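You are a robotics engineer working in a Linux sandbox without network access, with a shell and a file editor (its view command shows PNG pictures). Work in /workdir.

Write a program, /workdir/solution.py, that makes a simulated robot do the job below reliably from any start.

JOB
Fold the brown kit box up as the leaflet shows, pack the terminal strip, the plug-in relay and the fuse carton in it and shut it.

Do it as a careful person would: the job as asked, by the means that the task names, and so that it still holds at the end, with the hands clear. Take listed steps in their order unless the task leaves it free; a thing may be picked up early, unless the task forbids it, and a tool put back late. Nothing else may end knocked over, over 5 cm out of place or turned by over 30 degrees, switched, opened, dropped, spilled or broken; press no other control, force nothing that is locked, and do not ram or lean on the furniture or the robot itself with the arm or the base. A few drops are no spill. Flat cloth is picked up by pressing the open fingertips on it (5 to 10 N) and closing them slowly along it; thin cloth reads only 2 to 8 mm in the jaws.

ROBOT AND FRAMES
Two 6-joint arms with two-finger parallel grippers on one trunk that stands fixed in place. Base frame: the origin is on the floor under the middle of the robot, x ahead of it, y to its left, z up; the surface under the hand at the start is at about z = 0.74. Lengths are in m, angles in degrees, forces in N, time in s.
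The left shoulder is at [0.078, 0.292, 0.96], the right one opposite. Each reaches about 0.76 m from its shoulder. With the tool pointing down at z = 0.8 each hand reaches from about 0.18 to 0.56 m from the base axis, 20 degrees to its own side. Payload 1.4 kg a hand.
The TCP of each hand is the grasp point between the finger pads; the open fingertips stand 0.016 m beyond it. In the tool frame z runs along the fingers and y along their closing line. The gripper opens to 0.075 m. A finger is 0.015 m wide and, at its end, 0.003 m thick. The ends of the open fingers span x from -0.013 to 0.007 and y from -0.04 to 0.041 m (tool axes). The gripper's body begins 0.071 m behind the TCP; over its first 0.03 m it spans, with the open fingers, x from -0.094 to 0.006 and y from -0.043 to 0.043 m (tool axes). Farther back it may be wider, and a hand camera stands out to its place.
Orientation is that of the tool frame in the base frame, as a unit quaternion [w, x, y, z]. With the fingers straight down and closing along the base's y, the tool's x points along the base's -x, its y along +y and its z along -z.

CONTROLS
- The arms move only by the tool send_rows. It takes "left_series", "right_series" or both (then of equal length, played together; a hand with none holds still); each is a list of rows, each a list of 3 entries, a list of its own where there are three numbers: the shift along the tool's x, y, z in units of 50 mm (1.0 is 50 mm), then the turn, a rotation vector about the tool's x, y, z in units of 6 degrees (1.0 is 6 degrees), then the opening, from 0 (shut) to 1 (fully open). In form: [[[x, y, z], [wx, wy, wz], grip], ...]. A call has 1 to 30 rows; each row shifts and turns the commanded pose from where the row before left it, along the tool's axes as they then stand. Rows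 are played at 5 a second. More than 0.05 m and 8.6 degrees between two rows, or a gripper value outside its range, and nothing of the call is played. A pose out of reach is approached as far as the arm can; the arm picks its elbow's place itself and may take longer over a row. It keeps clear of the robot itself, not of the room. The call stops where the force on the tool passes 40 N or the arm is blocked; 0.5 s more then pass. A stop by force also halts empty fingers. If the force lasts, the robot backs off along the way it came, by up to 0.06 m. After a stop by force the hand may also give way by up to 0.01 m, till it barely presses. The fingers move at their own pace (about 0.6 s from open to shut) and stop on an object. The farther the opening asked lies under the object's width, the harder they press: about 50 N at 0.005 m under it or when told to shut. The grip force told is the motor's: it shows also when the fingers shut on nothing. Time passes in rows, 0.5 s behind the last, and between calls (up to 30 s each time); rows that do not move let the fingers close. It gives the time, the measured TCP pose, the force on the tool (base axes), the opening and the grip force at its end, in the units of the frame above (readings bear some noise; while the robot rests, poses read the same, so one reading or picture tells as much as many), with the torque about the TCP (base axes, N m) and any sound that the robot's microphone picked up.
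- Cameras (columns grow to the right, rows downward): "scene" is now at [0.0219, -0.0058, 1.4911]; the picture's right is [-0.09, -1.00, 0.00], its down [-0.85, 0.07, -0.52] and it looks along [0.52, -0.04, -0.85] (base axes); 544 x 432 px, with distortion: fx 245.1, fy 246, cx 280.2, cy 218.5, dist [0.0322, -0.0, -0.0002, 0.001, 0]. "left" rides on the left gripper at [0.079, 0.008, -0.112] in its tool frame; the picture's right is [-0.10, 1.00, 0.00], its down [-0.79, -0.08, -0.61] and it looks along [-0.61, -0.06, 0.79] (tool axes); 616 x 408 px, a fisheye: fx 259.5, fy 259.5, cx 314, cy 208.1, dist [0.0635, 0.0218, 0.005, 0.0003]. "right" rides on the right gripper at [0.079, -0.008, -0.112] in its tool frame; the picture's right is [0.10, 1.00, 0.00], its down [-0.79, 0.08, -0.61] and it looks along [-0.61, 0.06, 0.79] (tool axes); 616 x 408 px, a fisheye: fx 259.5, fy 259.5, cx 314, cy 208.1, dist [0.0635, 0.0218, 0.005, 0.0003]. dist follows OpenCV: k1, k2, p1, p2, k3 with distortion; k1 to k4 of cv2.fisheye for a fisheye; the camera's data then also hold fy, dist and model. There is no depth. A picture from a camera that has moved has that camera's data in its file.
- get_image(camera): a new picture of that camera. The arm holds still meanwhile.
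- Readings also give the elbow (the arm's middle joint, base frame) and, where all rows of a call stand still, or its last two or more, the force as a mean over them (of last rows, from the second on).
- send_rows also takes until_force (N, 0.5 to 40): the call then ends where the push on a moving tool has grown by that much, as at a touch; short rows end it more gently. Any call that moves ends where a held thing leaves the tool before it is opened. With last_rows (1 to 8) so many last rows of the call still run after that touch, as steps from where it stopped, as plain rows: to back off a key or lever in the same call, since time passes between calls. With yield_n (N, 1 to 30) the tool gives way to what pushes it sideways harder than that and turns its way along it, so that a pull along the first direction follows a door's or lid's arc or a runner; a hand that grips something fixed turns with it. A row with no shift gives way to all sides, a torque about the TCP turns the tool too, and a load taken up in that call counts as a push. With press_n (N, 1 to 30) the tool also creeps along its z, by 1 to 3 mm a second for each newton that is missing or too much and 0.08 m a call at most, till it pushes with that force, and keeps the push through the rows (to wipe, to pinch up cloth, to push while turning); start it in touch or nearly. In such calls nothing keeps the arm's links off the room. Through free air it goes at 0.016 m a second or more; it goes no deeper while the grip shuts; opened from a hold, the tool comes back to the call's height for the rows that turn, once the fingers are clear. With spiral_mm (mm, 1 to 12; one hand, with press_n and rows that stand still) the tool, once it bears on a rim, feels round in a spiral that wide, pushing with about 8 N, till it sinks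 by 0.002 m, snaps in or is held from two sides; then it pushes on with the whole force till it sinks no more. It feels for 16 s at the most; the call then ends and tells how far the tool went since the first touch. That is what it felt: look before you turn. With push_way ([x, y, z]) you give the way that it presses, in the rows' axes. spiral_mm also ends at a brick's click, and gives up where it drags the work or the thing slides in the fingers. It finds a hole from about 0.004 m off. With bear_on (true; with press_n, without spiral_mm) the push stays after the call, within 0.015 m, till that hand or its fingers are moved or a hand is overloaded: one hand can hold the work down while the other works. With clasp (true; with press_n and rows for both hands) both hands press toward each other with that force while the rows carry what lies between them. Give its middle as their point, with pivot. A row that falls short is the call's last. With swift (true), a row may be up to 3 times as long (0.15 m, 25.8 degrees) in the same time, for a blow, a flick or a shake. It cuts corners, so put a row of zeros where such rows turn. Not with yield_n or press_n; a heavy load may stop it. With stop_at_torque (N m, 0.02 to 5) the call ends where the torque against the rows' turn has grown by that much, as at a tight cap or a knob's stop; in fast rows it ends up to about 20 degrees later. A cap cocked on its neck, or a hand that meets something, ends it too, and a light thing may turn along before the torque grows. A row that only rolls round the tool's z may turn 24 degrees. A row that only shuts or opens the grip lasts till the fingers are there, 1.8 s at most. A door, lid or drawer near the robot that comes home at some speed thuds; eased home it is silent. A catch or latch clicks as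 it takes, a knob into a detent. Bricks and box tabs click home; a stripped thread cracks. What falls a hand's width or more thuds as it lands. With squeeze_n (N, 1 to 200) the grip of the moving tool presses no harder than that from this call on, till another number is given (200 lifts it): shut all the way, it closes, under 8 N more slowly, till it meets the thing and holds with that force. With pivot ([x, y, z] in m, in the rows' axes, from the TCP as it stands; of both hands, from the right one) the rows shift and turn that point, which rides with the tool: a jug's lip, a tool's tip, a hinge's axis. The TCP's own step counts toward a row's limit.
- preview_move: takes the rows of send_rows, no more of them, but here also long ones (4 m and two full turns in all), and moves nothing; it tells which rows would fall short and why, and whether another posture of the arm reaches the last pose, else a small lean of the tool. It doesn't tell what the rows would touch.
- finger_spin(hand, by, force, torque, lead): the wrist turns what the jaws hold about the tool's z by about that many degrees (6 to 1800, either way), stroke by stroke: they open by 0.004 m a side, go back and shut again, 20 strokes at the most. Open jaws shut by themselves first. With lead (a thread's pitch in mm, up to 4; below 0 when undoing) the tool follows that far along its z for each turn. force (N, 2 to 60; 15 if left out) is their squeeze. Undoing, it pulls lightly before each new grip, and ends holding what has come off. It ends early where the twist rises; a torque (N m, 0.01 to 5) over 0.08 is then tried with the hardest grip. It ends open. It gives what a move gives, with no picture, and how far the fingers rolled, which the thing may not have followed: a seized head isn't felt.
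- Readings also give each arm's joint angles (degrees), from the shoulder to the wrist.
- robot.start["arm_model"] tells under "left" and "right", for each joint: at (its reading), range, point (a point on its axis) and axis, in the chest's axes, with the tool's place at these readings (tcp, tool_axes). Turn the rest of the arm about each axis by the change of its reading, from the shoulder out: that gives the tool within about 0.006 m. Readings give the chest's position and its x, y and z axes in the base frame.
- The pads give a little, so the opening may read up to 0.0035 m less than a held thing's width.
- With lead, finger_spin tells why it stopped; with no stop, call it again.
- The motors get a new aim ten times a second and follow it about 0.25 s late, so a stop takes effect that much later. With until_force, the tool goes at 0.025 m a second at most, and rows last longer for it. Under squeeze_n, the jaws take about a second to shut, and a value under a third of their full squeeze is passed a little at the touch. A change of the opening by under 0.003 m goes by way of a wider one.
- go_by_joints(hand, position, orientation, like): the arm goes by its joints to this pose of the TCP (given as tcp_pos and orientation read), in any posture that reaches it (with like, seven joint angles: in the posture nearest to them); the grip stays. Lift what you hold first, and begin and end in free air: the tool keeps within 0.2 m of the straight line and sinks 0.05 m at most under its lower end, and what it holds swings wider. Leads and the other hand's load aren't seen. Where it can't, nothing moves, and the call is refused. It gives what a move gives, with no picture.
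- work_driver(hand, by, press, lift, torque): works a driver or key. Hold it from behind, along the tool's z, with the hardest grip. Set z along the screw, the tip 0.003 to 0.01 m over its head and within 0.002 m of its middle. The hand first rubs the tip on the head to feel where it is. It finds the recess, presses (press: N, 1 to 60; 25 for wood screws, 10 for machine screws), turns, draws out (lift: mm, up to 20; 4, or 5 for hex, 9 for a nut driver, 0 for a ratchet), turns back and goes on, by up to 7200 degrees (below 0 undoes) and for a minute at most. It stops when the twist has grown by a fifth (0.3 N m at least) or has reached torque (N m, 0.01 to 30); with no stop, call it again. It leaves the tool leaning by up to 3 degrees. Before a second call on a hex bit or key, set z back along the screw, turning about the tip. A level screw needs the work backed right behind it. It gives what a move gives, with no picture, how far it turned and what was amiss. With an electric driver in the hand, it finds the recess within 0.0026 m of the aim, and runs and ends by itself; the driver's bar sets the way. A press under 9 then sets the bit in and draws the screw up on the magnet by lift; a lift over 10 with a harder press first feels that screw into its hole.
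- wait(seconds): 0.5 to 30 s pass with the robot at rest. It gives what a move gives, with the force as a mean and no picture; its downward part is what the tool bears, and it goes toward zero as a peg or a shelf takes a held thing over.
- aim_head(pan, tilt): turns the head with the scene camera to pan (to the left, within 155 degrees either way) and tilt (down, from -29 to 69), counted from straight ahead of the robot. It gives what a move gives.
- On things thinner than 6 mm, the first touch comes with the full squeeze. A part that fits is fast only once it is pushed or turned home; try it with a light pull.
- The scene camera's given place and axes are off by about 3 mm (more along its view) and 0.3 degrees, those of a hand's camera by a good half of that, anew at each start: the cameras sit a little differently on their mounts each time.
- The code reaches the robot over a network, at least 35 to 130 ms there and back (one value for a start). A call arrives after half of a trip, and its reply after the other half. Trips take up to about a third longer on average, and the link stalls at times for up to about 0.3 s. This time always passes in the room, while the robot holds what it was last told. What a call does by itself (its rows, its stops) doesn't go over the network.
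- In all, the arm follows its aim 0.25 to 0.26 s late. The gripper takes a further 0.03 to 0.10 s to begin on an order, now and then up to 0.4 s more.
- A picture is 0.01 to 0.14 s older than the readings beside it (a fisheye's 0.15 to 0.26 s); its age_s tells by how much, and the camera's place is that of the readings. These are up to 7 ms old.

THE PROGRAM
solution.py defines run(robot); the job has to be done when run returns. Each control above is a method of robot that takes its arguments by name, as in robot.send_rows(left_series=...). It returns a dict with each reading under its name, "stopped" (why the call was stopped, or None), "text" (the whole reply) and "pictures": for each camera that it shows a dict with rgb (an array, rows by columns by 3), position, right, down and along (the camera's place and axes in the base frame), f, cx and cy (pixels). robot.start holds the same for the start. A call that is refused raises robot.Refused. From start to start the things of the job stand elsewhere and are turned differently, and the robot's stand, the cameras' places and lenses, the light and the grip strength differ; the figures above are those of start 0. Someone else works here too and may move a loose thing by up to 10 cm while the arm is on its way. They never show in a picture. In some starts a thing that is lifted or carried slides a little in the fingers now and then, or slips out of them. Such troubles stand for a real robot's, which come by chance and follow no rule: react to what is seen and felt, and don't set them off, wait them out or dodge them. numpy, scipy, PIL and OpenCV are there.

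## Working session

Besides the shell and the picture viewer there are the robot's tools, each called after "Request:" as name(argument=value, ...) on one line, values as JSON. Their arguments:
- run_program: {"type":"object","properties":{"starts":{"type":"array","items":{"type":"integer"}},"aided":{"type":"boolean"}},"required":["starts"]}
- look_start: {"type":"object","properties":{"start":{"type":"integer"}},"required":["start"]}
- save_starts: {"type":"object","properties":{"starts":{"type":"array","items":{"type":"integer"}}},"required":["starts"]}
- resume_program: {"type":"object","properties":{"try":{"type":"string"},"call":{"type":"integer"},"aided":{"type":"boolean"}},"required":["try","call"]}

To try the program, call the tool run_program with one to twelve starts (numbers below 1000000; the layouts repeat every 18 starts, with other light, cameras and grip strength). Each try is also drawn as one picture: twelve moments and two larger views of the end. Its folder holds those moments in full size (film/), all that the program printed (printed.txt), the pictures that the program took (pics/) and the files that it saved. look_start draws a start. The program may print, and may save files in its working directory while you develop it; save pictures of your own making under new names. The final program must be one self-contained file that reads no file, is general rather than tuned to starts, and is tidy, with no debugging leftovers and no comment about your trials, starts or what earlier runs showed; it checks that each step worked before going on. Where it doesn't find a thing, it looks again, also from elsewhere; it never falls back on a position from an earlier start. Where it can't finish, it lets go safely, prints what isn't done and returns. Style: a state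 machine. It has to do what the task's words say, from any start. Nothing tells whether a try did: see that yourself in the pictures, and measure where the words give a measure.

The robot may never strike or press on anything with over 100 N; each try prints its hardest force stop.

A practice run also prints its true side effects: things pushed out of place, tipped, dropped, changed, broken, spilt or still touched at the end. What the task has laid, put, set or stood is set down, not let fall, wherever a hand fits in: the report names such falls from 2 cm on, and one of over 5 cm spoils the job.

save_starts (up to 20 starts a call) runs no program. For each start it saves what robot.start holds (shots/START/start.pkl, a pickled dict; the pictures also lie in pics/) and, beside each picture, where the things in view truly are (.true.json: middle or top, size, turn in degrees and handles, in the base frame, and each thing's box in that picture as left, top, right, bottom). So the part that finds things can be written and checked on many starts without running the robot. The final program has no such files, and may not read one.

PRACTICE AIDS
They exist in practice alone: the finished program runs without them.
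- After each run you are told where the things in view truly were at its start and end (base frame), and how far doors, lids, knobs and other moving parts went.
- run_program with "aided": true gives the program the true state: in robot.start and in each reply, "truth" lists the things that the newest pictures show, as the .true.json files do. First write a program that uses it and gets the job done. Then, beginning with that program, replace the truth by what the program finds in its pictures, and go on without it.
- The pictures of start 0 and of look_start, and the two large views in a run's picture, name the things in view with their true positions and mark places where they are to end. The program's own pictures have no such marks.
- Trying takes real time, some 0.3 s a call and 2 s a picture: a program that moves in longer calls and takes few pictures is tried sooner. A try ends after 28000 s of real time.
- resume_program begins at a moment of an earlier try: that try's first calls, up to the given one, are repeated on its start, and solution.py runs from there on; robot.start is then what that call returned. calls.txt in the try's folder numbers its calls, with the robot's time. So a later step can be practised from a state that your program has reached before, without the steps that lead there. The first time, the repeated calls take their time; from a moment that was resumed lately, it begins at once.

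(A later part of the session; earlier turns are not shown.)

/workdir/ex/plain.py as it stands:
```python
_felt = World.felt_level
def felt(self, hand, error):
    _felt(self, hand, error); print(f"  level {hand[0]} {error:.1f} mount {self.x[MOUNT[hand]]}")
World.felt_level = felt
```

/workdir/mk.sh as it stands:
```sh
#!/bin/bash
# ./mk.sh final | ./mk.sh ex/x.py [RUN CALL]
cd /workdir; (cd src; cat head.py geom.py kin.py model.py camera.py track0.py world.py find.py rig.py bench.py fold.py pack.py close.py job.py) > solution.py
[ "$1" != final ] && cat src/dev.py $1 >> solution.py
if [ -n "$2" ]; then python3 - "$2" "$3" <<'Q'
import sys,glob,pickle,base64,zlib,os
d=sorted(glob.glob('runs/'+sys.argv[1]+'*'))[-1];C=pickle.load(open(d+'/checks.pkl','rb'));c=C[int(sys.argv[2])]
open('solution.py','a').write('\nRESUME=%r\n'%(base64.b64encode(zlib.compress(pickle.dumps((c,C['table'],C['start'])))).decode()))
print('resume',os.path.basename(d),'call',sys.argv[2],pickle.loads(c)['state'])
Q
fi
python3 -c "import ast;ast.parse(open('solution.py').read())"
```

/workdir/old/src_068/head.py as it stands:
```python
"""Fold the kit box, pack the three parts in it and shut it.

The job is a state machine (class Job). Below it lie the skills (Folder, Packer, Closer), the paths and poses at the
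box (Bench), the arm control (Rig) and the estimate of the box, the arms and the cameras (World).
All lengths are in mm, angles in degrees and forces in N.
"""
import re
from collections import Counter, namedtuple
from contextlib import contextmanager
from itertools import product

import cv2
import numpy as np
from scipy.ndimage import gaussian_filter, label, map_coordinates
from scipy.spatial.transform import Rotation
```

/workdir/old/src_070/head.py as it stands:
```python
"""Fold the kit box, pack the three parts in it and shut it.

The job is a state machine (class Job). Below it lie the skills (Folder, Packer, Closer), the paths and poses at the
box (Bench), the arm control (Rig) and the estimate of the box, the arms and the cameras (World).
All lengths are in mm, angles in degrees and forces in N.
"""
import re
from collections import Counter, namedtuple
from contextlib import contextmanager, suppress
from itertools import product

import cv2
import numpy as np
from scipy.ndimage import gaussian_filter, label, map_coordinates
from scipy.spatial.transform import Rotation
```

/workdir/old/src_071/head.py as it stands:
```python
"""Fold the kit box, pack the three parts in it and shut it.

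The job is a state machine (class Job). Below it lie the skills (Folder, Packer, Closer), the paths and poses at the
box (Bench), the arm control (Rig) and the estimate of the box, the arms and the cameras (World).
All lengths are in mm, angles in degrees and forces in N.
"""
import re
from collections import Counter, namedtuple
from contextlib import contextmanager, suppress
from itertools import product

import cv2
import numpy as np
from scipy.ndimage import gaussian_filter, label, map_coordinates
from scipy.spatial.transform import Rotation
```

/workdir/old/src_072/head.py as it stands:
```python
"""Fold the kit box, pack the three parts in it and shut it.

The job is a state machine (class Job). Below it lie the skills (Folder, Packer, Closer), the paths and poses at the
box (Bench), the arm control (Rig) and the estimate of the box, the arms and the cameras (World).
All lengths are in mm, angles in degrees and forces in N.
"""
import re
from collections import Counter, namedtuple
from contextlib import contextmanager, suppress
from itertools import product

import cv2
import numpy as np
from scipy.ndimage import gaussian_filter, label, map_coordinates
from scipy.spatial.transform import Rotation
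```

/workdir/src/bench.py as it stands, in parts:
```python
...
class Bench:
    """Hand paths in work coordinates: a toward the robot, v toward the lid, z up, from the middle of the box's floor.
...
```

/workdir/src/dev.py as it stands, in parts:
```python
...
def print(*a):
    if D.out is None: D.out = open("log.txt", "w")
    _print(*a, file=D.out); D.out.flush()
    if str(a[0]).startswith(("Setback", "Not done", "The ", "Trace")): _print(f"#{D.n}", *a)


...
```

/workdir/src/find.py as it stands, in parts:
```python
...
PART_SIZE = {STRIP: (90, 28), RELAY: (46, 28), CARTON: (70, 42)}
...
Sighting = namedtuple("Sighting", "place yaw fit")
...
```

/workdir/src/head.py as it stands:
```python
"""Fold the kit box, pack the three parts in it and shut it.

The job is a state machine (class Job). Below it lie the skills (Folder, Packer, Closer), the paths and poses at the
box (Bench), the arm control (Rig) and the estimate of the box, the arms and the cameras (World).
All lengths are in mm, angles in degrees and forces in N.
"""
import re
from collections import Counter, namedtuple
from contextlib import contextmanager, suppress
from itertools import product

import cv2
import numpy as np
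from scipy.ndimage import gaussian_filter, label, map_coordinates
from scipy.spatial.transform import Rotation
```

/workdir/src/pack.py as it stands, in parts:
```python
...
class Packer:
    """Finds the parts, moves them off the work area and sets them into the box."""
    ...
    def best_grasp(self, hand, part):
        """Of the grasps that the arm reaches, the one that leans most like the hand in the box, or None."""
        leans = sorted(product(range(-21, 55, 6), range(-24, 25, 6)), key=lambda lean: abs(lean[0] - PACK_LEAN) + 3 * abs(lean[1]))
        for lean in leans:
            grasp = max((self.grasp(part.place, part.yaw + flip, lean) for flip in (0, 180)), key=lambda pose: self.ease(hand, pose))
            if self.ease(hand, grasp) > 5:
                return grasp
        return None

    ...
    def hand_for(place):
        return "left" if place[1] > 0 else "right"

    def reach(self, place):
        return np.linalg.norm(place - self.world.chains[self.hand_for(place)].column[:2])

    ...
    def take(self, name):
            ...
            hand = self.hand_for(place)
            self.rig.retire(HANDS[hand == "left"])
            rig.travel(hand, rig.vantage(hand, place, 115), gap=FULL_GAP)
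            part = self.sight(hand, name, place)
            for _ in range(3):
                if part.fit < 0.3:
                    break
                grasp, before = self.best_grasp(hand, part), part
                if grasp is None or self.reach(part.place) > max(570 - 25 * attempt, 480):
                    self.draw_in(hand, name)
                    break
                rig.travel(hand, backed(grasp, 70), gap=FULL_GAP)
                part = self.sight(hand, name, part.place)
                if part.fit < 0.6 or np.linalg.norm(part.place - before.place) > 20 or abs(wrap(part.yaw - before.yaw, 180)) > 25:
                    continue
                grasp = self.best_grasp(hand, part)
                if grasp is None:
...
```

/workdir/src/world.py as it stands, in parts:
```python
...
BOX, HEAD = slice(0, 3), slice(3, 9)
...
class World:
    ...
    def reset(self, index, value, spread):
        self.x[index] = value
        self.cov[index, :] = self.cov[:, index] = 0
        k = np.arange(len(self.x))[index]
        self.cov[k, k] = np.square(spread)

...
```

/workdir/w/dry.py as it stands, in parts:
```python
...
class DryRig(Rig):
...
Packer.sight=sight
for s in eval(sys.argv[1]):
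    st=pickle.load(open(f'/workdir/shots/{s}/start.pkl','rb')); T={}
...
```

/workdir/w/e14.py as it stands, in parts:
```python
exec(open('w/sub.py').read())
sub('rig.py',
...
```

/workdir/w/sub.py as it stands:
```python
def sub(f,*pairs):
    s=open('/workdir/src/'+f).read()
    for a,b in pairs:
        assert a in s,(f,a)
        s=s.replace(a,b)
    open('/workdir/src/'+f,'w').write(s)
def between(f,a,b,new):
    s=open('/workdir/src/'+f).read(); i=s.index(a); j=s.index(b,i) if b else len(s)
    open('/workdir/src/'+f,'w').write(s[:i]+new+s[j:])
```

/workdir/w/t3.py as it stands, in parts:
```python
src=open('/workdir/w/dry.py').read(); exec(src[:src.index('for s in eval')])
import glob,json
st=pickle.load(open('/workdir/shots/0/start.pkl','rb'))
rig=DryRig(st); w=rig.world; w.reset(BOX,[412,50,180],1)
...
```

```bash
cd /workdir; sed -i 's/^from itertools import product/from itertools import cycle, product/' src/head.py; f=$(ls shots/0/pics/*scene*.true.json | head -1); head -c 500 $f; echo; python3 - <<'EOF'
import glob,json,numpy as np
R=[]
def walk(o,key=''):
    if isinstance(o,dict):
        n=str(o.get('name',key))
        if any(k in n for k in('strip','relay','carton')):
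            m=[v for k,v in o.items() if k in('middle','top','pos','position','centre','center')]
            if m: yield n,m[0]
        for k,v in o.items(): yield from walk(v,k)
    elif isinstance(o,list):
        for v in o: yield from walk(v,key)
for f in glob.glob('shots/*/pics/*scene*.true.json'):
    for n,m in walk(json.load(open(f))): R.append((round(np.hypot(m[0]*1000-58,abs(m[1])*1000-292)),f.split('/')[1],n))
print(len(R),sorted(R)[-8:])
EOF
grep -a -i "state\|==" runs/072_start57/log.txt | head -20; timeout 100 python3 w/dry.py "[0]" | tail -20
```

```text
{"time_s": 0.0, "things": [{"name": "brown kit box", "centre": [0.431, 0.054, 0.741], "size": [0.183, 0.163, 0.003], "yaw": -157.0, "tilt": 0, "foot_top_z": [0.74, 0.743], "box": [221, 205, 286, 266]}, {"name": "terminal strip", "centre": [0.384, 0.279, 0.75], "size": [0.09, 0.028, 0.021], "yaw": -168.0, "tilt": 0, "foot_top_z": [0.74, 0.761], "box": [177, 235, 190, 265]}, {"name": "brown kit box inside", "top": [0.432, 0.052, 0.743], "size": [0.156, 0.126], "yaw": -157.0}, {"name": "plug-in rel
54 [(555, '2', 'plug-in relay'), (559, '17', 'terminal strip'), (576, '11', 'fuse carton'), (579, '17', 'fuse carton'), (590, '13', 'fuse carton'), (596, '8', 'terminal strip'), (607, '15', 'terminal strip'), (615, '0', 'plug-in relay')]
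== #0 t0 r0 survey
== #24 t40 r63 clear
== #115 t150 r210 sides
== #141 t200 r272 sides
== #172 t252 r333 sides
== #371 t592 r820 ears
== #482 t856 r1279 front
== #584 t1084 r1626 lid_creases
== #792 t1455 r2120 back_wall
== #853 t1574 r2287 pack
== #970 t1750 r2498 shut
== #1013 t1829 r2609 shut
0 [ 431.   54. -157.] outer 430.0 [array([384., 279.]), array([653., 136.]), array([ 504., -406.])]
   parked fuse carton [ 400 -460]
   parked terminal strip [400 360]
   parked plug-in relay [360 460]
   poise  x401 hands 62 [25. 23. 71.]
   time 950.4
```

```bash
cd /workdir; python3 - <<'EOF'
exec(open('w/sub.py').read())
sub('pack.py',('self.reach(part.place) > max(570 - 25 * attempt, 480)','self.reach(part.place) > max(640 - 50 * attempt, 480)'))
EOF
cat > w/t4.py <<'EOF'
src=open('/workdir/w/dry.py').read(); exec(src[:src.index('for s in eval')])
st=pickle.load(open('/workdir/shots/0/start.pkl','rb'))
rig=DryRig(st); w=rig.world; w.reset(BOX,[412,50,180],1)
b=Bench(rig,type('T',(),dict(near_edge=250))); p=Packer(b,{})
L=[]
for f in sorted(glob.glob('shots/*/pics/*scene*.true.json')):
    for o in json.load(open(f))['things']:
        if o['name'] in PART_SIZE: L.append((f.split('/')[1],o['name'],np.array(o['centre'][:2])*1000,o['yaw']))
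L+=[('x','strip',np.array([652.,134]),y) for y in (60,70,80,90)]
for s,n,pl,yaw in L:
    if p.reach(pl)>540:
        g=p.best_grasp(p.hand_for(pl),Sighting(pl,yaw,1)); print(s,n,pl,yaw,round(p.reach(pl)),None if g is None else np.round(np.degrees(np.arcsin(g[2,:2]))))
EOF
timeout 100 python3 w/t4.py
```

```text
0 plug-in relay [653. 136.] -153.0 615 [-45.   0.]
11 fuse carton [ 631. -232.] 156.0 575 [-27.   0.]
13 fuse carton [ 639. -394.] 8.0 587 [-27.   0.]
15 terminal strip [661. 222.] 11.0 606 [-33.   0.]
17 terminal strip [617. 302.] -91.0 557 [-14. -12.]
17 fuse carton [ 627. -397.] 137.0 575 [-27.   0.]
2 plug-in relay [613. 302.] -148.0 553 [-21.   0.]
5 terminal strip [550.  37.] 86.0 556 [-21.   6.]
8 terminal strip [651. 350.] -111.0 593 [-26. -12.]
9 terminal strip [581. 129.] 85.0 548 [-21.   6.]
x strip [652. 134.] 60 615 [-13. -24.]
x strip [652. 134.] 70 615 [-13. -24.]
x strip [652. 134.] 80 615 [-13. -24.]
x strip [652. 134.] 90 615 [-13.  24.]
```

```bash
cd /workdir; python3 - <<'EOF'
exec(open('w/sub.py').read())
sub('pack.py',('range(-24, 25, 6)','range(-18, 19, 6)'))
EOF
sed -i 's/if p.reach(pl)>540:/if 1:/; s/; print(s,n,pl,yaw/\n        if g is None or abs(g[2,1])>0.15: print(s,n,pl,yaw/' w/t4.py; sed -i "s/^for s,n,pl,yaw in L:/L+=[('n','c',np.array(q,float),y) for q in ((255,40),(262,-150),(230,300),(400,0)) for y in (0,45,90,135)]\nfor s,n,pl,yaw in L:/" w/t4.py; timeout 100 python3 w/t4.py; ./mk.sh final; wc solution.py; python3 -m pyflakes solution.py 2>&1 | head; grep -n "open(\|pickle\|truth\|print(" solution.py; cp -r src old/src_073; cp solution.py old/solution_073.py
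```

```text
17 terminal strip [617. 302.] -91.0 557 [-14. -12.]
8 terminal strip [651. 350.] -111.0 593 [-26. -12.]
x strip [652. 134.] 60 615 None
x strip [652. 134.] 70 615 None
x strip [652. 134.] 80 615 None
x strip [652. 134.] 90 615 [-35.  18.]
  2101  12975 105207 solution.py
python3.13: No module named pyflakes
895:                    print(f"The {hand} hand is hindered: {trouble}")
2090:                print(f"Setback while {self.STEPS[state]}: {trouble}")
2094:                    print("Not done:", "; ".join(self.STEPS[step] for step in left))
2097:        print("The box is folded, packed and shut.")
```

```bash
cd /workdir; python3 - <<'EOF'
import symtable,builtins
src=open('solution.py').read(); ns={}; exec(src,ns)
def walk(t):
    for s in t.get_symbols():
        if s.is_global() and s.is_referenced() and s.get_name() not in ns and not hasattr(builtins,s.get_name()): print('undefined',s.get_name(),t.get_name())
    for c in t.get_children(): walk(c)
walk(symtable.symtable(src,'s','exec'))
import re
for n in ns:
    if not n.startswith('__') and len(re.findall(r'\b'+n+r'\b',src))<2: print('unused',n)
for n in re.findall(r'def (\w+)',src):
    if not n.startswith('__') and len(re.findall(r'\b'+n+r'\b',src))<2: print('unused def',n)
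EOF
grep -n -i "start [0-9]\|trial\|run [0-9]\|debug\|TODO" solution.py; grep -n "^[A-Za-z.]*\.[a-z_]* *=\|^def \|setattr" src/dev.py ex/plain.py | head -50
```

```text
undefined name top
undefined s top
undefined u top
undefined v top
undefined crease top
undefined outline top
undefined a top
undefined b top
undefined i top
undefined angles top
undefined lid top
undefined back top
undefined flap top
1361:        todo = [s for s in (-1, 1) if world.angle(self.ear_name(s, end)) < least]
1362:        if not todo:
1371:        for s in todo:
src/dev.py:13:def print(*a):
src/dev.py:36:def true_state():
src/dev.py:41:def compare(world):
src/dev.py:52:def where(label, *hands):
src/dev.py:60:def snap(cam, label=""):
src/dev.py:66:def checkpoint():
src/dev.py:77:def brief(a):
src/dev.py:84:def watch(cls, name, before=None, after=None):
src/dev.py:92:    setattr(cls, name, g)
src/dev.py:95:def enter(self, name, a, k):
src/dev.py:100:def remember(self, name, a, k):
src/dev.py:104:def looked(self, name, a, k):
src/dev.py:111:def gauged(self, name, a, k):
src/dev.py:120:def sighted(self, name, a, k):
src/dev.py:128:def track(self, *a, **k):
src/dev.py:134:World.track = track
src/dev.py:135:D.calls = []
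src/dev.py:139:def note(self, reply):
src/dev.py:154:Rig.note = note
src/dev.py:160:watch(Bench, "gauge", lambda self, *a: setattr(D, "gauge", len(D.samples)), gauged)
src/dev.py:164:def begin(robot):
src/dev.py:178:def stop_at(name):
src/dev.py:179:    setattr(Job, name, lambda self: (enter(self, name, (), {}), "done")[1])
src/dev.py:182:def main(job, state):
src/dev.py:186:def run(robot):
ex/plain.py:2:def felt(self, hand, error):
ex/plain.py:4:World.felt_level = felt
```

Request:
run_program(starts=[81,85,70,71,72,73,74,76,77,79,82,86], aided=false)

```text
start 81: the program ran to its end; ended at 1816 s after 966 calls; force stops 1, the hardest at 40 N; side effects: none; picture: runs/073_start81/film.png
truly, at the start (base frame, m): brown kit box middle [0.349, -0.072, 0.741], turned -150.0 degrees; terminal strip middle [0.581, 0.129, 0.75], turned 85.0 degrees; brown kit box inside top [0.349, -0.074, 0.743], turned -150.0 degrees; plug-in relay middle [0.464, 0.182, 0.75], turned 6.0 degrees; fuse carton middle [0.357, -0.458, 0.75], turned 92.0 degrees; brown kit box right back ear middle [0.3, -0.221, 0.741], turned to 0.0 degrees (shut 90.0, open 0.0); brown kit box back wall middle [0.401, -0.164, 0.741], turned to -0.0 degrees (shut 90.0, open 0.0); brown kit box right side middle [0.248, -0.13, 0.741], turned to 0.0 degrees (shut 90.0, open 0.0); brown kit box right lid wing middle [0.361, -0.306, 0.741], turned to 0.0 degrees (shut 90.0, open 0.0); brown kit box lid middle [0.451, -0.251, 0.741], turned to 0.0 degrees (shut 90.0, open 0.0); brown kit box left back ear middle [0.501, -0.106, 0.741], turned to 0.0 degrees (shut 90.0, open 0.0); brown kit box left lid wing middle [0.544, -0.202, 0.741], turned to 0.0 degrees (shut 90.0, open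 0.0); brown kit box left side middle [0.449, -0.015, 0.741], turned to 0.0 degrees (shut 90.0, open 0.0); brown kit box right front ear middle [0.195, -0.036, 0.741], turned to -0.0 degrees (shut 90.0, open 0.0); brown kit box front wall middle [0.296, 0.02, 0.741], turned to -0.0 degrees (shut 90.0, open 0.0); brown kit box lid flap middle [0.498, -0.335, 0.741], turned to 0.0 degrees (shut 90.0, open 0.0)
truly, at the end (base frame, m): brown kit box middle [0.396, 0.04, 0.741], turned 179.0 degrees; brown kit box inside top [0.396, 0.038, 0.743], turned 179.0 degrees; brown kit box wall top middle [0.397, 0.118, 0.79], turned to 80.6 degrees (shut 90.0, open 0.0); brown kit box front wall middle [0.398, 0.121, 0.766], turned to 89.5 degrees (shut 90.0, open 0.0); brown kit box inner wall middle [0.397, 0.114, 0.767], turned to 98.4 degrees (shut 90.0, open 0.0); brown kit box lid flap middle [0.397, 0.11, 0.765], turned to 85.3 degrees (shut 90.0, open 0.0); brown kit box right side middle [0.304, 0.042, 0.766], turned to 89.6 degrees (shut 90.0, open 0.0); brown kit box right lid wing middle [0.31, 0.037, 0.768], turned to 95.3 degrees (shut 90.0, open 0.0); brown kit box lid middle [0.396, 0.033, 0.787], turned to 94.3 degrees (shut 90.0, open 0.0); brown kit box right back ear middle [0.329, -0.037, 0.766], turned to 89.4 degrees (shut 90.0, open 0.0); brown kit box back wall middle [0.394, -0.043, 0.766], turned to 87.5 degrees (shut 90.0, open 0.0)
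truly, parts that move: brown kit box right back ear turns from 90 (shut) to 0 (open) degrees: 0 at the start, -23.1 to 157.9 on the way, 89.4 at the end; brown kit box back wall turns from 90 (shut) to 0 (open) degrees: -0 at the start, -1.1 to 90.7 on the way, 87.5 at the end; brown kit box right side turns from 90 (shut) to 0 (open) degrees: 0 at the start, 0 to 144.4 on the way, 89.6 at the end; brown kit box right lid wing turns from 90 (shut) to 0 (open) degrees: 0 at the start, 0 to 160 on the way, 95.3 at the end; brown kit box lid turns from 90 (shut) to 0 (open) degrees: 0 at the start, -0.7 to 94.4 on the way, 94.3 at the end; brown kit box left back ear turns from 90 (shut) to 0 (open) degrees: 0 at the start, -24.6 to 158.1 on the way, 89.6 at the end; brown kit box left lid wing turns from 90 (shut) to 0 (open) degrees: 0 at the start, 0 to 155 on the way, 92.4 at the end; brown kit box left side turns from 90 (shut) to 0 (open) degrees: 0 at the start, 0 to 146.4 on the way, 89.6 at the end
Setback while raising the sides: stopped in row 3 (left hand): the force on the tool passed its limit at 40 N (the readings are from after the stop); the commanded pose is now the measured one
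The box is folded, packed and shut.

start 85: the program ran to its end; ended at 1703 s after 916 calls; force stops 0; side effects: none; picture: runs/073_start85/film.png
truly, at the start (base frame, m): brown kit box middle [0.357, 0.029, 0.741], turned -148.0 degrees; terminal strip middle [0.541, 0.273, 0.75], turned -151.0 degrees; brown kit box inside top [0.358, 0.028, 0.743], turned -148.0 degrees; plug-in relay middle [0.394, 0.4, 0.75], turned 94.0 degrees; fuse carton middle [0.639, -0.394, 0.75], turned 8.0 degrees; brown kit box right back ear middle [0.314, -0.121, 0.741], turned to 0.0 degrees (shut 90.0, open 0.0); brown kit box right side middle [0.258, -0.032, 0.741], turned to 0.0 degrees (shut 90.0, open 0.0); brown kit box back wall middle [0.413, -0.061, 0.741], turned to -0.0 degrees (shut 90.0, open 0.0); brown kit box right lid wing middle [0.378, -0.205, 0.741], turned to 0.0 degrees (shut 90.0, open 0.0); brown kit box lid middle [0.466, -0.146, 0.741], turned to 0.0 degrees (shut 90.0, open 0.0); brown kit box right front ear middle [0.202, 0.059, 0.741], turned to -0.0 degrees (shut 90.0, open 0.0); brown kit box front wall middle [0.301, 0.119, 0.741], turned to -0.0 degrees (shut 90.0, open 0.0); brown kit box left back ear middle [0.51, 0.001, 0.741], turned to 0.0 degrees (shut 90.0, open 0.0); brown kit box left side middle [0.455, 0.09, 0.741], turned to 0.0 degrees (shut 90.0, open 0.0); brown kit box wall top middle [0.286, 0.142, 0.741], turned to -0.0 degrees (shut 90.0, open 0.0); brown kit box left lid wing middle [0.557, -0.093, 0.741], turned to 0.0 degrees (shut 90.0, open 0.0)
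truly, at the end (base frame, m): brown kit box middle [0.402, 0.069, 0.741], turned 179.0 degrees; brown kit box inside top [0.402, 0.067, 0.743], turned 179.0 degrees; brown kit box wall top middle [0.404, 0.147, 0.79], turned to 82.2 degrees (shut 90.0, open 0.0); brown kit box front wall middle [0.404, 0.151, 0.766], turned to 89.5 degrees (shut 90.0, open 0.0); brown kit box inner wall middle [0.404, 0.144, 0.767], turned to 97.9 degrees (shut 90.0, open 0.0); brown kit box right side middle [0.31, 0.071, 0.766], turned to 89.7 degrees (shut 90.0, open 0.0); brown kit box right lid wing middle [0.317, 0.066, 0.768], turned to 95.3 degrees (shut 90.0, open 0.0); brown kit box lid middle [0.402, 0.062, 0.786], turned to 94.9 degrees (shut 90.0, open 0.0); brown kit box right back ear middle [0.335, -0.008, 0.766], turned to 89.5 degrees (shut 90.0, open 0.0)
truly, parts that move: brown kit box right back ear turns from 90 (shut) to 0 (open) degrees: 0 at the start, -24.8 to 157.7 on the way, 89.5 at the end; brown kit box right side turns from 90 (shut) to 0 (open) degrees: 0 at the start, 0 to 145 on the way, 89.7 at the end; brown kit box back wall turns from 90 (shut) to 0 (open) degrees: -0 at the start, -1.3 to 90.7 on the way, 87.6 at the end; brown kit box right lid wing turns from 90 (shut) to 0 (open) degrees: 0 at the start, 0 to 159.4 on the way, 95.3 at the end; brown kit box lid turns from 90 (shut) to 0 (open) degrees: 0 at the start, -0.9 to 94.9 on the way, 94.9 at the end; brown kit box right front ear turns from 90 (shut) to 0 (open) degrees: -0 at the start, -24.8 to 145.7 on the way, 89.6 at the end; brown kit box front wall turns from 90 (shut) to 0 (open) degrees: -0 at the start, -0.1 to 90.6 on the way, 89.5 at the end; brown kit box left back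 ear turns from 90 (shut) to 0 (open) degrees: 0 at the start, -21.6 to 154.1 on the way, 90.1 at the end
The box is folded, packed and shut.

start 70: the program ran to its end; ended at 1845 s after 1006 calls; force stops 1, the hardest at 40 N; side effects: none; picture: runs/073_start70/film.png
truly, at the start (base frame, m): brown kit box middle [0.354, 0.147, 0.741], turned -175.0 degrees; terminal strip middle [0.551, 0.376, 0.75], turned -83.0 degrees; brown kit box inside top [0.354, 0.145, 0.743], turned -175.0 degrees; plug-in relay middle [0.451, 0.382, 0.75], turned 2.0 degrees; fuse carton middle [0.486, -0.447, 0.75], turned 37.0 degrees; brown kit box front wall middle [0.345, 0.252, 0.741], turned to -0.0 degrees (shut 90.0, open 0.0); brown kit box wall top middle [0.343, 0.28, 0.741], turned to -0.0 degrees (shut 90.0, open 0.0); brown kit box right back ear middle [0.247, 0.033, 0.741], turned to 0.0 degrees (shut 90.0, open 0.0); brown kit box right lid wing middle [0.266, -0.07, 0.741], turned to 0.0 degrees (shut 90.0, open 0.0); brown kit box inner wall middle [0.341, 0.307, 0.741], turned to 0.0 degrees (shut 90.0, open 0.0); brown kit box back wall middle [0.363, 0.042, 0.741], turned to -0.0 degrees (shut 90.0, open 0.0); brown kit box lid middle [0.371, -0.059, 0.741], turned to 0.0 degrees (shut 90.0, open 0.0); brown kit box right front ear middle [0.23, 0.245, 0.741], turned to -0.0 degrees (shut 90.0, open 0.0); brown kit box left front ear middle [0.46, 0.264, 0.741], turned to -0.0 degrees (shut 90.0, open 0.0); brown kit box right side middle [0.239, 0.138, 0.741], turned to 0.0 degrees (shut 90.0, open 0.0); brown kit box left side middle [0.469, 0.156, 0.741], turned to 0.0 degrees (shut 90.0, open 0.0)
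truly, at the end (base frame, m): brown kit box middle [0.438, 0.047, 0.741], turned 175.0 degrees; brown kit box inside top [0.437, 0.045, 0.743], turned 175.0 degrees; brown kit box wall top middle [0.445, 0.125, 0.79], turned to 82.6 degrees (shut 90.0, open 0.0); brown kit box front wall middle [0.445, 0.129, 0.766], turned to 89.4 degrees (shut 90.0, open 0.0); brown kit box inner wall middle [0.444, 0.121, 0.767], turned to 96.5 degrees (shut 90.0, open 0.0); brown kit box lid flap middle [0.444, 0.117, 0.771], turned to 87.2 degrees (shut 90.0, open 0.0); brown kit box right side middle [0.346, 0.055, 0.766], turned to 89.7 degrees (shut 90.0, open 0.0); brown kit box right lid wing middle [0.352, 0.051, 0.771], turned to 95.3 degrees (shut 90.0, open 0.0); brown kit box lid middle [0.437, 0.04, 0.79], turned to 92.4 degrees (shut 90.0, open 0.0); brown kit box right back ear middle [0.366, -0.025, 0.766], turned to 89.4 degrees (shut 90.0, open 0.0)
truly, parts that move: brown kit box front wall turns from 90 (shut) to 0 (open) degrees: -0 at the start, -0.1 to 90.7 on the way, 89.4 at the end; brown kit box wall top turns from 90 (shut) to 0 (open) degrees: -0 at the start, -0 to 98.2 on the way, 82.6 at the end; brown kit box right back ear turns from 90 (shut) to 0 (open) degrees: 0 at the start, -17 to 158.4 on the way, 89.4 at the end; brown kit box right lid wing turns from 90 (shut) to 0 (open) degrees: 0 at the start, 0 to 159.8 on the way, 95.3 at the end; brown kit box inner wall turns from 90 (shut) to 0 (open) degrees: 0 at the start, 0 to 106 on the way, 96.5 at the end; brown kit box back wall turns from 90 (shut) to 0 (open) degrees: -0 at the start, -1.2 to 90.7 on the way, 87.4 at the end; brown kit box lid turns from 90 (shut) to 0 (open) degrees: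 0 at the start, -0.9 to 92.4 on the way, 92.4 at the end; brown kit box right front ear turns from 90 (shut) to 0 (open) degrees: -0 at the start, -17 to 145.8 on the way, 89.6 at the end
Setback while raising the sides: stopped in row 3 (left hand): the force on the tool passed its limit at 40 N (the readings are from after the stop); the commanded pose is now the measured one
Setback while packing the parts: stopped in row 3 (left hand): the held thing left the tool; the commanded pose is now the measured one
The box is folded, packed and shut.

start 71: the program ran to its end; ended at 1966 s after 1077 calls; force stops 1, the hardest at 40 N; side effects: none; picture: runs/073_start71/film.png
truly, at the start (base frame, m): brown kit box middle [0.474, -0.143, 0.741], turned -25.0 degrees; terminal strip middle [0.617, 0.302, 0.75], turned -91.0 degrees; brown kit box inside top [0.475, -0.141, 0.743], turned -25.0 degrees; plug-in relay middle [0.534, 0.384, 0.75], turned -99.0 degrees; fuse carton middle [0.627, -0.397, 0.75], turned 137.0 degrees; brown kit box left front ear middle [0.324, -0.191, 0.741], turned to -0.0 degrees (shut 90.0, open 0.0); brown kit box left side middle [0.37, -0.093, 0.741], turned to 0.0 degrees (shut 90.0, open 0.0); brown kit box left lid wing middle [0.468, 0.092, 0.741], turned to 0.0 degrees (shut 90.0, open 0.0); brown kit box front wall middle [0.429, -0.238, 0.741], turned to -0.0 degrees (shut 90.0, open 0.0); brown kit box wall top middle [0.418, -0.263, 0.741], turned to -0.0 degrees (shut 90.0, open 0.0); brown kit box left back ear middle [0.415, 0.002, 0.741], turned to 0.0 degrees (shut 90.0, open 0.0); brown kit box inner wall middle [0.406, -0.287, 0.741], turned to 0.0 degrees (shut 90.0, open 0.0);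 brown kit box back wall middle [0.519, -0.047, 0.741], turned to -0.0 degrees (shut 90.0, open 0.0); brown kit box lid middle [0.562, 0.044, 0.741], turned to 0.0 degrees (shut 90.0, open 0.0); brown kit box lid flap middle [0.603, 0.131, 0.741], turned to 0.0 degrees (shut 90.0, open 0.0); brown kit box right front ear middle [0.533, -0.289, 0.741], turned to -0.0 degrees (shut 90.0, open 0.0)
truly, at the end (base frame, m): brown kit box middle [0.405, -0.034, 0.741], turned 2.0 degrees; terminal strip middle [0.397, -0.022, 0.753], turned 93.0 degrees; brown kit box inside top [0.405, -0.032, 0.743], turned 2.0 degrees; plug-in relay middle [0.357, -0.029, 0.753], turned 92.0 degrees; fuse carton middle [0.45, -0.035, 0.753], turned -87.0 degrees; brown kit box left front ear middle [0.346, -0.115, 0.766], turned to 89.6 degrees (shut 90.0, open 0.0); brown kit box wall top middle [0.408, -0.112, 0.79], turned to 81.8 degrees (shut 90.0, open 0.0); brown kit box front wall middle [0.408, -0.116, 0.766], turned to 89.5 degrees (shut 90.0, open 0.0); brown kit box inner wall middle [0.408, -0.109, 0.767], turned to 97.2 degrees (shut 90.0, open 0.0); brown kit box lid flap middle [0.408, -0.104, 0.766], turned to 85.6 degrees (shut 90.0, open 0.0); brown kit box left side middle [0.313, -0.037, 0.766], turned to 89.5 degrees (shut 90.0, open 0.0); brown kit box left lid wing middle [0.32, -0.033, 0.769], turned to 95.1 degrees (shut 90.0, open 0.0); brown kit box lid middle [0.405, -0.027, 0.787], turned to 94.1 degrees (shut 90.0, open 0.0); brown kit box left back ear middle [0.337, 0.042, 0.766], turned to 89.4 degrees (shut 90.0, open 0.0); brown kit box back wall middle [0.402, 0.049, 0.766], turned to 87.5 degrees (shut 90.0, open 0.0)
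truly, parts that move: brown kit box left front ear turns from 90 (shut) to 0 (open) degrees: -0 at the start, -24.6 to 145.4 on the way, 89.6 at the end; brown kit box left side turns from 90 (shut) to 0 (open) degrees: 0 at the start, 0 to 144.9 on the way, 89.5 at the end; brown kit box left lid wing turns from 90 (shut) to 0 (open) degrees: 0 at the start, -1 to 159.1 on the way, 95.1 at the end; brown kit box front wall turns from 90 (shut) to 0 (open) degrees: -0 at the start, -0.2 to 90.6 on the way, 89.5 at the end; brown kit box wall top turns from 90 (shut) to 0 (open) degrees: -0 at the start, -0 to 98.1 on the way, 81.8 at the end; brown kit box left back ear turns from 90 (shut) to 0 (open) degrees: 0 at the start, -24.5 to 159 on the way, 89.4 at the end; brown kit box inner wall turns from 90 (shut) to 0 (open) degrees: 0 at the start, -0.2 to 108.8 on the way, 97.2 at the end; brown kit box back wall turns from 90 (shut) to 0 (open) degrees: -0 at the start, -1.1 to 90.7 on the way, 87.5 at the end
Setback while raising the sides: a pose is out of reach
Setback while creasing the wings and the flap: stopped in row 6 (left hand): the force on the tool passed its limit at 40 N (the readings are from after the stop); the commanded pose is now the measured one
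The box is folded, packed and shut.

start 72: the program ran to its end; ended at 2034 s after 1092 calls; force stops 1, the hardest at 40 N; side effects: none; picture: runs/073_start72/film.png
truly, at the start (base frame, m): brown kit box middle [0.431, 0.054, 0.741], turned -157.0 degrees; terminal strip middle [0.385, 0.279, 0.75], turned -168.0 degrees; brown kit box inside top [0.432, 0.052, 0.743], turned -157.0 degrees; plug-in relay middle [0.653, 0.136, 0.75], turned -153.0 degrees; fuse carton middle [0.504, -0.406, 0.75], turned -38.0 degrees; brown kit box right back ear middle [0.365, -0.088, 0.741], turned to 0.0 degrees (shut 90.0, open 0.0); brown kit box right lid wing middle [0.415, -0.18, 0.741], turned to 0.0 degrees (shut 90.0, open 0.0); brown kit box right side middle [0.325, 0.009, 0.741], turned to 0.0 degrees (shut 90.0, open 0.0); brown kit box right front ear middle [0.283, 0.108, 0.741], turned to -0.0 degrees (shut 90.0, open 0.0); brown kit box inner wall middle [0.37, 0.202, 0.741], turned to 0.0 degrees (shut 90.0, open 0.0); brown kit box wall top middle [0.38, 0.177, 0.741], turned to -0.0 degrees (shut 90.0, open 0.0); brown kit box front wall middle [0.391, 0.151, 0.741], turned to -0.0 degrees (shut 90.0, open 0.0); brown kit box back wall middle [0.472, -0.044, 0.741], turned to -0.0 degrees (shut 90.0, open 0.0); brown kit box lid middle [0.511, -0.137, 0.741], turned to 0.0 degrees (shut 90.0, open 0.0); brown kit box lid flap middle [0.548, -0.225, 0.741], turned to 0.0 degrees (shut 90.0, open 0.0); brown kit box left front ear middle [0.497, 0.197, 0.741], turned to -0.0 degrees (shut 90.0, open 0.0)
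truly, at the end (base frame, m): brown kit box middle [0.415, 0.057, 0.741], turned 180.0 degrees; brown kit box inside top [0.415, 0.055, 0.743], turned 180.0 degrees; brown kit box wall top middle [0.416, 0.135, 0.79], turned to 83.0 degrees (shut 90.0, open 0.0); brown kit box front wall middle [0.416, 0.139, 0.766], turned to 89.4 degrees (shut 90.0, open 0.0); brown kit box inner wall middle [0.416, 0.131, 0.767], turned to 96.1 degrees (shut 90.0, open 0.0); brown kit box lid flap middle [0.416, 0.127, 0.768], turned to 86.5 degrees (shut 90.0, open 0.0); brown kit box right side middle [0.324, 0.057, 0.766], turned to 89.8 degrees (shut 90.0, open 0.0); brown kit box right lid wing middle [0.33, 0.053, 0.77], turned to 94.8 degrees (shut 90.0, open 0.0); brown kit box lid middle [0.415, 0.05, 0.789], turned to 93.1 degrees (shut 90.0, open 0.0); brown kit box right back ear middle [0.35, -0.021, 0.766], turned to 89.4 degrees (shut 90.0, open 0.0); brown kit box back wall middle [0.414, -0.026, 0.766], turned to 87.4 degrees (shut 90.0, open 0.0)
truly, parts that move: brown kit box right back ear turns from 90 (shut) to 0 (open) degrees: 0 at the start, -37.5 to 158.2 on the way, 89.4 at the end; brown kit box right lid wing turns from 90 (shut) to 0 (open) degrees: 0 at the start, 0 to 159.3 on the way, 94.8 at the end; brown kit box right side turns from 90 (shut) to 0 (open) degrees: 0 at the start, 0 to 148.9 on the way, 89.8 at the end; brown kit box right front ear turns from 90 (shut) to 0 (open) degrees: -0 at the start, -37.5 to 146.2 on the way, 89.6 at the end; brown kit box inner wall turns from 90 (shut) to 0 (open) degrees: 0 at the start, 0 to 102.8 on the way, 96.1 at the end; brown kit box wall top turns from 90 (shut) to 0 (open) degrees: -0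 at the start, -0 to 97.4 on the way, 83 at the end; brown kit box front wall turns from 90 (shut) to 0 (open) degrees: -0 at the start, -0.1 to 90.6 on the way, 89.4 at the end; brown kit box back wall turns from 90 (shut) to 0 (open) degrees: -0 at the start, -1.2 to 90.7 on the way, 87.4 at the end
Setback while raising the sides: stopped in row 3 (left hand): the force on the tool passed its limit at 40 N (the readings are from after the stop); the commanded pose is now the measured one
The box is folded, packed and shut.

start 73: the program ran to its end; ended at 1737 s after 946 calls; force stops 1, the hardest at 40 N; side effects: none; picture: runs/073_start73/film.png
truly, at the start (base frame, m): brown kit box middle [0.376, 0.073, 0.741], turned -179.0 degrees; terminal strip middle [0.472, 0.291, 0.75], turned 171.0 degrees; brown kit box inside top [0.376, 0.071, 0.743], turned -179.0 degrees; plug-in relay middle [0.428, 0.355, 0.75], turned -50.0 degrees; fuse carton middle [0.4, -0.413, 0.75], turned -79.0 degrees; brown kit box inner wall middle [0.372, 0.233, 0.741], turned to 0.0 degrees (shut 90.0, open 0.0); brown kit box right lid wing middle [0.275, -0.139, 0.741], turned to 0.0 degrees (shut 90.0, open 0.0); brown kit box lid middle [0.38, -0.133, 0.741], turned to 0.0 degrees (shut 90.0, open 0.0); brown kit box back wall middle [0.378, -0.033, 0.741], turned to -0.0 degrees (shut 90.0, open 0.0); brown kit box right back ear middle [0.263, -0.035, 0.741], turned to 0.0 degrees (shut 90.0, open 0.0); brown kit box wall top middle [0.373, 0.206, 0.741], turned to -0.0 degrees (shut 90.0, open 0.0); brown kit box front wall middle [0.373, 0.179, 0.741], turned to -0.0 degrees (shut 90.0, open 0.0); brown kit box lid flap middle [0.382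, -0.229, 0.741], turned to 0.0 degrees (shut 90.0, open 0.0); brown kit box left front ear middle [0.489, 0.183, 0.741], turned to -0.0 degrees (shut 90.0, open 0.0); brown kit box right front ear middle [0.258, 0.178, 0.741], turned to -0.0 degrees (shut 90.0, open 0.0); brown kit box left lid wing middle [0.486, -0.134, 0.741], turned to 0.0 degrees (shut 90.0, open 0.0)
truly, at the end (base frame, m): brown kit box middle [0.417, 0.041, 0.741], turned 178.0 degrees; brown kit box inside top [0.417, 0.04, 0.743], turned 178.0 degrees; brown kit box wall top middle [0.42, 0.12, 0.79], turned to 80.8 degrees (shut 90.0, open 0.0); brown kit box front wall middle [0.42, 0.123, 0.766], turned to 89.5 degrees (shut 90.0, open 0.0); brown kit box inner wall middle [0.42, 0.116, 0.767], turned to 98.4 degrees (shut 90.0, open 0.0); brown kit box lid flap middle [0.42, 0.112, 0.765], turned to 85.2 degrees (shut 90.0, open 0.0); brown kit box right side middle [0.325, 0.045, 0.766], turned to 89.9 degrees (shut 90.0, open 0.0); brown kit box right lid wing middle [0.332, 0.04, 0.768], turned to 95.9 degrees (shut 90.0, open 0.0); brown kit box right back ear middle [0.349, -0.034, 0.766], turned to 89.4 degrees (shut 90.0, open 0.0); brown kit box lid middle [0.416, 0.034, 0.787], turned to 94.4 degrees (shut 90.0, open 0.0); brown kit box back wall middle [0.413, -0.041, 0.766], turned to 87.5 degrees (shut 90.0, open 0.0)
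truly, parts that move: brown kit box inner wall turns from 90 (shut) to 0 (open) degrees: 0 at the start, 0 to 107.8 on the way, 98.4 at the end; brown kit box right lid wing turns from 90 (shut) to 0 (open) degrees: 0 at the start, 0 to 161 on the way, 95.9 at the end; brown kit box lid turns from 90 (shut) to 0 (open) degrees: 0 at the start, -2.2 to 94.4 on the way, 94.4 at the end; brown kit box back wall turns from 90 (shut) to 0 (open) degrees: -0 at the start, -1.5 to 90.6 on the way, 87.5 at the end; brown kit box right back ear turns from 90 (shut) to 0 (open) degrees: 0 at the start, -27.2 to 158.4 on the way, 89.4 at the end; brown kit box wall top turns from 90 (shut) to 0 (open) degrees: -0 at the start, -0 to 97.6 on the way, 80.8 at the end; brown kit box front wall turns from 90 (shut) to 0 (open) degrees: -0 at the start, -0.1 to 90.6 on the way, 89.5 at the end; brown kit box lid flap turns from 90 (shut) to 0 (open) degrees: 0 at the start, 0 to 103.1 on the way, 85.2 at the end
Setback while raising the sides: stopped in row 3 (left hand): the force on the tool passed its limit at 40 N (the readings are from after the stop); the commanded pose is now the measured one
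The box is folded, packed and shut.

start 74: the program ran to its end; ended at 1806 s after 982 calls; force stops 0; side effects: none; picture: runs/073_start74/film.png
truly, at the start (base frame, m): brown kit box middle [0.471, 0.077, 0.741], turned -179.0 degrees; terminal strip middle [0.463, 0.348, 0.75], turned 107.0 degrees; brown kit box inside top [0.471, 0.075, 0.743], turned -179.0 degrees; plug-in relay middle [0.613, 0.302, 0.75], turned -148.0 degrees; fuse carton middle [0.542, -0.301, 0.75], turned 33.0 degrees; brown kit box right front ear middle [0.355, 0.183, 0.741], turned to -0.0 degrees (shut 90.0, open 0.0); brown kit box right back ear middle [0.357, -0.03, 0.741], turned to 0.0 degrees (shut 90.0, open 0.0); brown kit box right lid wing middle [0.368, -0.134, 0.741], turned to 0.0 degrees (shut 90.0, open 0.0); brown kit box right side middle [0.356, 0.076, 0.741], turned to 0.0 degrees (shut 90.0, open 0.0); brown kit box inner wall middle [0.469, 0.237, 0.741], turned to 0.0 degrees (shut 90.0, open 0.0); brown kit box wall top middle [0.47, 0.21, 0.741], turned to -0.0 degrees (shut 90.0, open 0.0); brown kit box front wall middle [0.47, 0.183, 0.741], turned to -0.0 degrees (shut 90.0, open 0.0); brown kit box back wall middle [0.473, -0.029, 0.741], turned to -0.0 degrees (shut 90.0, open 0.0); brown kit box lid middle [0.474, -0.129, 0.741], turned to 0.0 degrees (shut 90.0, open 0.0); brown kit box lid flap middle [0.475, -0.225, 0.741], turned to 0.0 degrees (shut 90.0, open 0.0); brown kit box left front ear middle [0.586, 0.186, 0.741], turned to -0.0 degrees (shut 90.0, open 0.0)
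truly, at the end (base frame, m): brown kit box middle [0.415, 0.057, 0.741], turned 178.0 degrees; brown kit box inside top [0.415, 0.056, 0.743], turned 178.0 degrees; brown kit box wall top middle [0.418, 0.136, 0.79], turned to 80.8 degrees (shut 90.0, open 0.0); brown kit box front wall middle [0.418, 0.139, 0.766], turned to 89.5 degrees (shut 90.0, open 0.0); brown kit box inner wall middle [0.418, 0.132, 0.767], turned to 98.3 degrees (shut 90.0, open 0.0); brown kit box lid flap middle [0.417, 0.128, 0.765], turned to 85.4 degrees (shut 90.0, open 0.0); brown kit box right side middle [0.323, 0.061, 0.766], turned to 89.6 degrees (shut 90.0, open 0.0); brown kit box right lid wing middle [0.329, 0.056, 0.768], turned to 94.9 degrees (shut 90.0, open 0.0); brown kit box lid middle [0.415, 0.05, 0.787], turned to 94.3 degrees (shut 90.0, open 0.0); brown kit box right back ear middle [0.347, -0.019, 0.766], turned to 89.4 degrees (shut 90.0, open 0.0); brown kit box back wall middle [0.412, -0.025, 0.766], turned to 87.5 degrees (shut 90.0, open 0.0)
truly, parts that move: brown kit box right front ear turns from 90 (shut) to 0 (open) degrees: -0 at the start, -30.4 to 145.5 on the way, 89.6 at the end; brown kit box right back ear turns from 90 (shut) to 0 (open) degrees: 0 at the start, -30.3 to 157.9 on the way, 89.4 at the end; brown kit box right lid wing turns from 90 (shut) to 0 (open) degrees: 0 at the start, 0 to 158.7 on the way, 94.9 at the end; brown kit box right side turns from 90 (shut) to 0 (open) degrees: 0 at the start, 0 to 147.3 on the way, 89.6 at the end; brown kit box inner wall turns from 90 (shut) to 0 (open) degrees: 0 at the start, 0 to 108.8 on the way, 98.3 at the end; brown kit box wall top turns from 90 (shut) to 0 (open) degrees: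 -0 at the start, -0 to 97.9 on the way, 80.8 at the end; brown kit box front wall turns from 90 (shut) to 0 (open) degrees: -0 at the start, -0.2 to 90.6 on the way, 89.5 at the end; brown kit box back wall turns from 90 (shut) to 0 (open) degrees: -0 at the start, -1.1 to 90.7 on the way, 87.5 at the end
The box is folded, packed and shut.

start 76: the program ran to its end; ended at 1826 s after 973 calls; force stops 1, the hardest at 40 N; side effects: none; picture: runs/073_start76/film.png
truly, at the start (base frame, m): brown kit box middle [0.35, 0.092, 0.741], turned -26.0 degrees; terminal strip middle [0.462, 0.495, 0.75], turned 166.0 degrees; brown kit box inside top [0.351, 0.093, 0.743], turned -26.0 degrees; plug-in relay middle [0.303, 0.435, 0.75], turned 138.0 degrees; fuse carton middle [0.379, -0.28, 0.75], turned 147.0 degrees; brown kit box left lid wing middle [0.349, 0.326, 0.741], turned to 0.0 degrees (shut 90.0, open 0.0); brown kit box left back ear middle [0.293, 0.237, 0.741], turned to 0.0 degrees (shut 90.0, open 0.0); brown kit box lid middle [0.442, 0.277, 0.741], turned to 0.0 degrees (shut 90.0, open 0.0); brown kit box back wall middle [0.397, 0.186, 0.741], turned to -0.0 degrees (shut 90.0, open 0.0); brown kit box lid flap middle [0.484, 0.363, 0.741], turned to 0.0 degrees (shut 90.0, open 0.0); brown kit box left side middle [0.247, 0.143, 0.741], turned to 0.0 degrees (shut 90.0, open 0.0); brown kit box right lid wing middle [0.538, 0.233, 0.741], turned to 0.0 degrees (shut 90.0, open 0.0); brown kit box right back ear middle [0.5, 0.135, 0.741], turned to 0.0 degrees (shut 90.0, open 0.0); brown kit box inner wall middle [0.279, -0.052, 0.741], turned to 0.0 degrees (shut 90.0, open 0.0); brown kit box right front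 ear middle [0.406, -0.056, 0.741], turned to -0.0 degrees (shut 90.0, open 0.0); brown kit box right side middle [0.454, 0.04, 0.741], turned to 0.0 degrees (shut 90.0, open 0.0)
truly, at the end (base frame, m): brown kit box middle [0.396, -0.042, 0.741], turned 0.0 degrees; terminal strip middle [0.388, -0.032, 0.753], turned 90.0 degrees; brown kit box inside top [0.396, -0.04, 0.743], turned 0.0 degrees; plug-in relay middle [0.346, -0.033, 0.753], turned 90.0 degrees; fuse carton middle [0.438, -0.042, 0.753], turned -91.0 degrees; brown kit box left front ear middle [0.333, -0.12, 0.766], turned to 89.6 degrees (shut 90.0, open 0.0); brown kit box wall top middle [0.396, -0.121, 0.79], turned to 80.6 degrees (shut 90.0, open 0.0); brown kit box front wall middle [0.396, -0.124, 0.766], turned to 89.5 degrees (shut 90.0, open 0.0); brown kit box inner wall middle [0.396, -0.117, 0.767], turned to 98.4 degrees (shut 90.0, open 0.0); brown kit box lid flap middle [0.396, -0.112, 0.77], turned to 87.1 degrees (shut 90.0, open 0.0); brown kit box left side middle [0.304, -0.042, 0.766], turned to 89.4 degrees (shut 90.0, open 0.0); brown kit box left lid wing middle [0.311, -0.038, 0.771], turned to 94.9 degrees (shut 90.0, open 0.0); brown kit box lid middle [0.396, -0.035, 0.79], turned to 92.5 degrees (shut 90.0, open 0.0); brown kit box left back ear middle [0.332, 0.037, 0.766], turned to 89.4 degrees (shut 90.0, open 0.0); brown kit box back wall middle [0.397, 0.041, 0.766], turned to 87.4 degrees (shut 90.0, open 0.0)
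truly, parts that move: brown kit box left lid wing turns from 90 (shut) to 0 (open) degrees: 0 at the start, 0 to 159 on the way, 94.9 at the end; brown kit box left back ear turns from 90 (shut) to 0 (open) degrees: 0 at the start, -25.1 to 157.9 on the way, 89.4 at the end; brown kit box lid turns from 90 (shut) to 0 (open) degrees: 0 at the start, -2.4 to 92.5 on the way, 92.5 at the end; brown kit box back wall turns from 90 (shut) to 0 (open) degrees: -0 at the start, -1.4 to 90.7 on the way, 87.4 at the end; brown kit box lid flap turns from 90 (shut) to 0 (open) degrees: 0 at the start, 0 to 102.6 on the way, 87.1 at the end; brown kit box left side turns from 90 (shut) to 0 (open) degrees: 0 at the start, 0 to 145.1 on the way, 89.4 at the end; brown kit box right lid wing turns from 90 (shut) to 0 (open) degrees: 0 at the start, 0 to 154 on the way, 91.8 at the end; brown kit box right back ear turns from 90 (shut) to 0 (open) degrees: 0 at the start, -24.7 to 155.8 on the way, 89.5 at the end
Setback while raising the sides: stopped in row 3 (right hand): the force on the tool passed its limit at 40 N (the readings are from after the stop); the commanded pose is now the measured one
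The box is folded, packed and shut.

start 77: the program ran to its end; ended at 2089 s after 1115 calls; force stops 0; side effects: none; picture: runs/073_start77/film.png
truly, at the start (base frame, m): brown kit box middle [0.315, 0.063, 0.741], turned 149.0 degrees; terminal strip middle [0.55, 0.037, 0.75], turned 86.0 degrees; brown kit box inside top [0.314, 0.062, 0.743], turned 149.0 degrees; plug-in relay middle [0.506, 0.215, 0.75], turned 51.0 degrees; fuse carton middle [0.416, -0.265, 0.75], turned 171.0 degrees; brown kit box left lid wing middle [0.298, -0.171, 0.741], turned to 0.0 degrees (shut 90.0, open 0.0); brown kit box wall top middle [0.384, 0.177, 0.741], turned to -0.0 degrees (shut 90.0, open 0.0); brown kit box inner wall middle [0.397, 0.2, 0.741], turned to 0.0 degrees (shut 90.0, open 0.0); brown kit box right front ear middle [0.271, 0.215, 0.741], turned to -0.0 degrees (shut 90.0, open 0.0); brown kit box left back ear middle [0.36, -0.086, 0.741], turned to 0.0 degrees (shut 90.0, open 0.0); brown kit box front wall middle [0.37, 0.154, 0.741], turned to -0.0 degrees (shut 90.0, open 0.0); brown kit box lid middle [0.209, -0.114, 0.741], turned to 0.0 degrees (shut 90.0, open 0.0); brown kit box right side middle [0.216, 0.123, 0.741], turned to 0.0 degrees (shut 90.0, open 0.0); brown kit box back wall middle [0.261, -0.028, 0.741], turned to -0.0 degrees (shut 90.0, open 0.0); brown kit box left side middle [0.414, 0.004, 0.741], turned to 0.0 degrees (shut 90.0, open 0.0); brown kit box left front ear middle [0.469, 0.096, 0.741], turned to -0.0 degrees (shut 90.0, open 0.0)
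truly, at the end (base frame, m): brown kit box middle [0.416, 0.037, 0.741], turned 177.0 degrees; terminal strip middle [0.329, 0.388, 0.75], turned -158.0 degrees; brown kit box inside top [0.416, 0.035, 0.743], turned 177.0 degrees; plug-in relay middle [0.425, 0.344, 0.75], turned 10.0 degrees; fuse carton middle [0.384, -0.473, 0.75], turned 154.0 degrees; brown kit box lid flap middle [0.4, -0.255, 0.776], turned to 52.8 degrees (shut 90.0, open 0.0); brown kit box right lid wing middle [0.32, -0.165, 0.772], turned to 95.1 degrees (shut 90.0, open 0.0); brown kit box wall top middle [0.421, 0.115, 0.79], turned to 81.0 degrees (shut 90.0, open 0.0); brown kit box front wall middle [0.421, 0.119, 0.766], turned to 89.5 degrees (shut 90.0, open 0.0); brown kit box inner wall middle [0.421, 0.112, 0.767], turned to 98.1 degrees (shut 90.0, open 0.0); brown kit box lid middle [0.405, -0.168, 0.753], turned to -0.8 degrees (shut 90.0, open 0.0); brown kit box left lid wing middle [0.491, -0.175, 0.772], turned to 92.4 degrees (shut 90.0, open 0.0); brown kit box right side middle [0.325, 0.042, 0.766], turned to 89.3 degrees (shut 90.0, open 0.0); brown kit box right back ear middle [0.347, -0.036, 0.766], turned to 93.8 degrees (shut 90.0, open 0.0); brown kit box back wall middle [0.411, -0.069, 0.744], turned to 5.8 degrees (shut 90.0, open 0.0)
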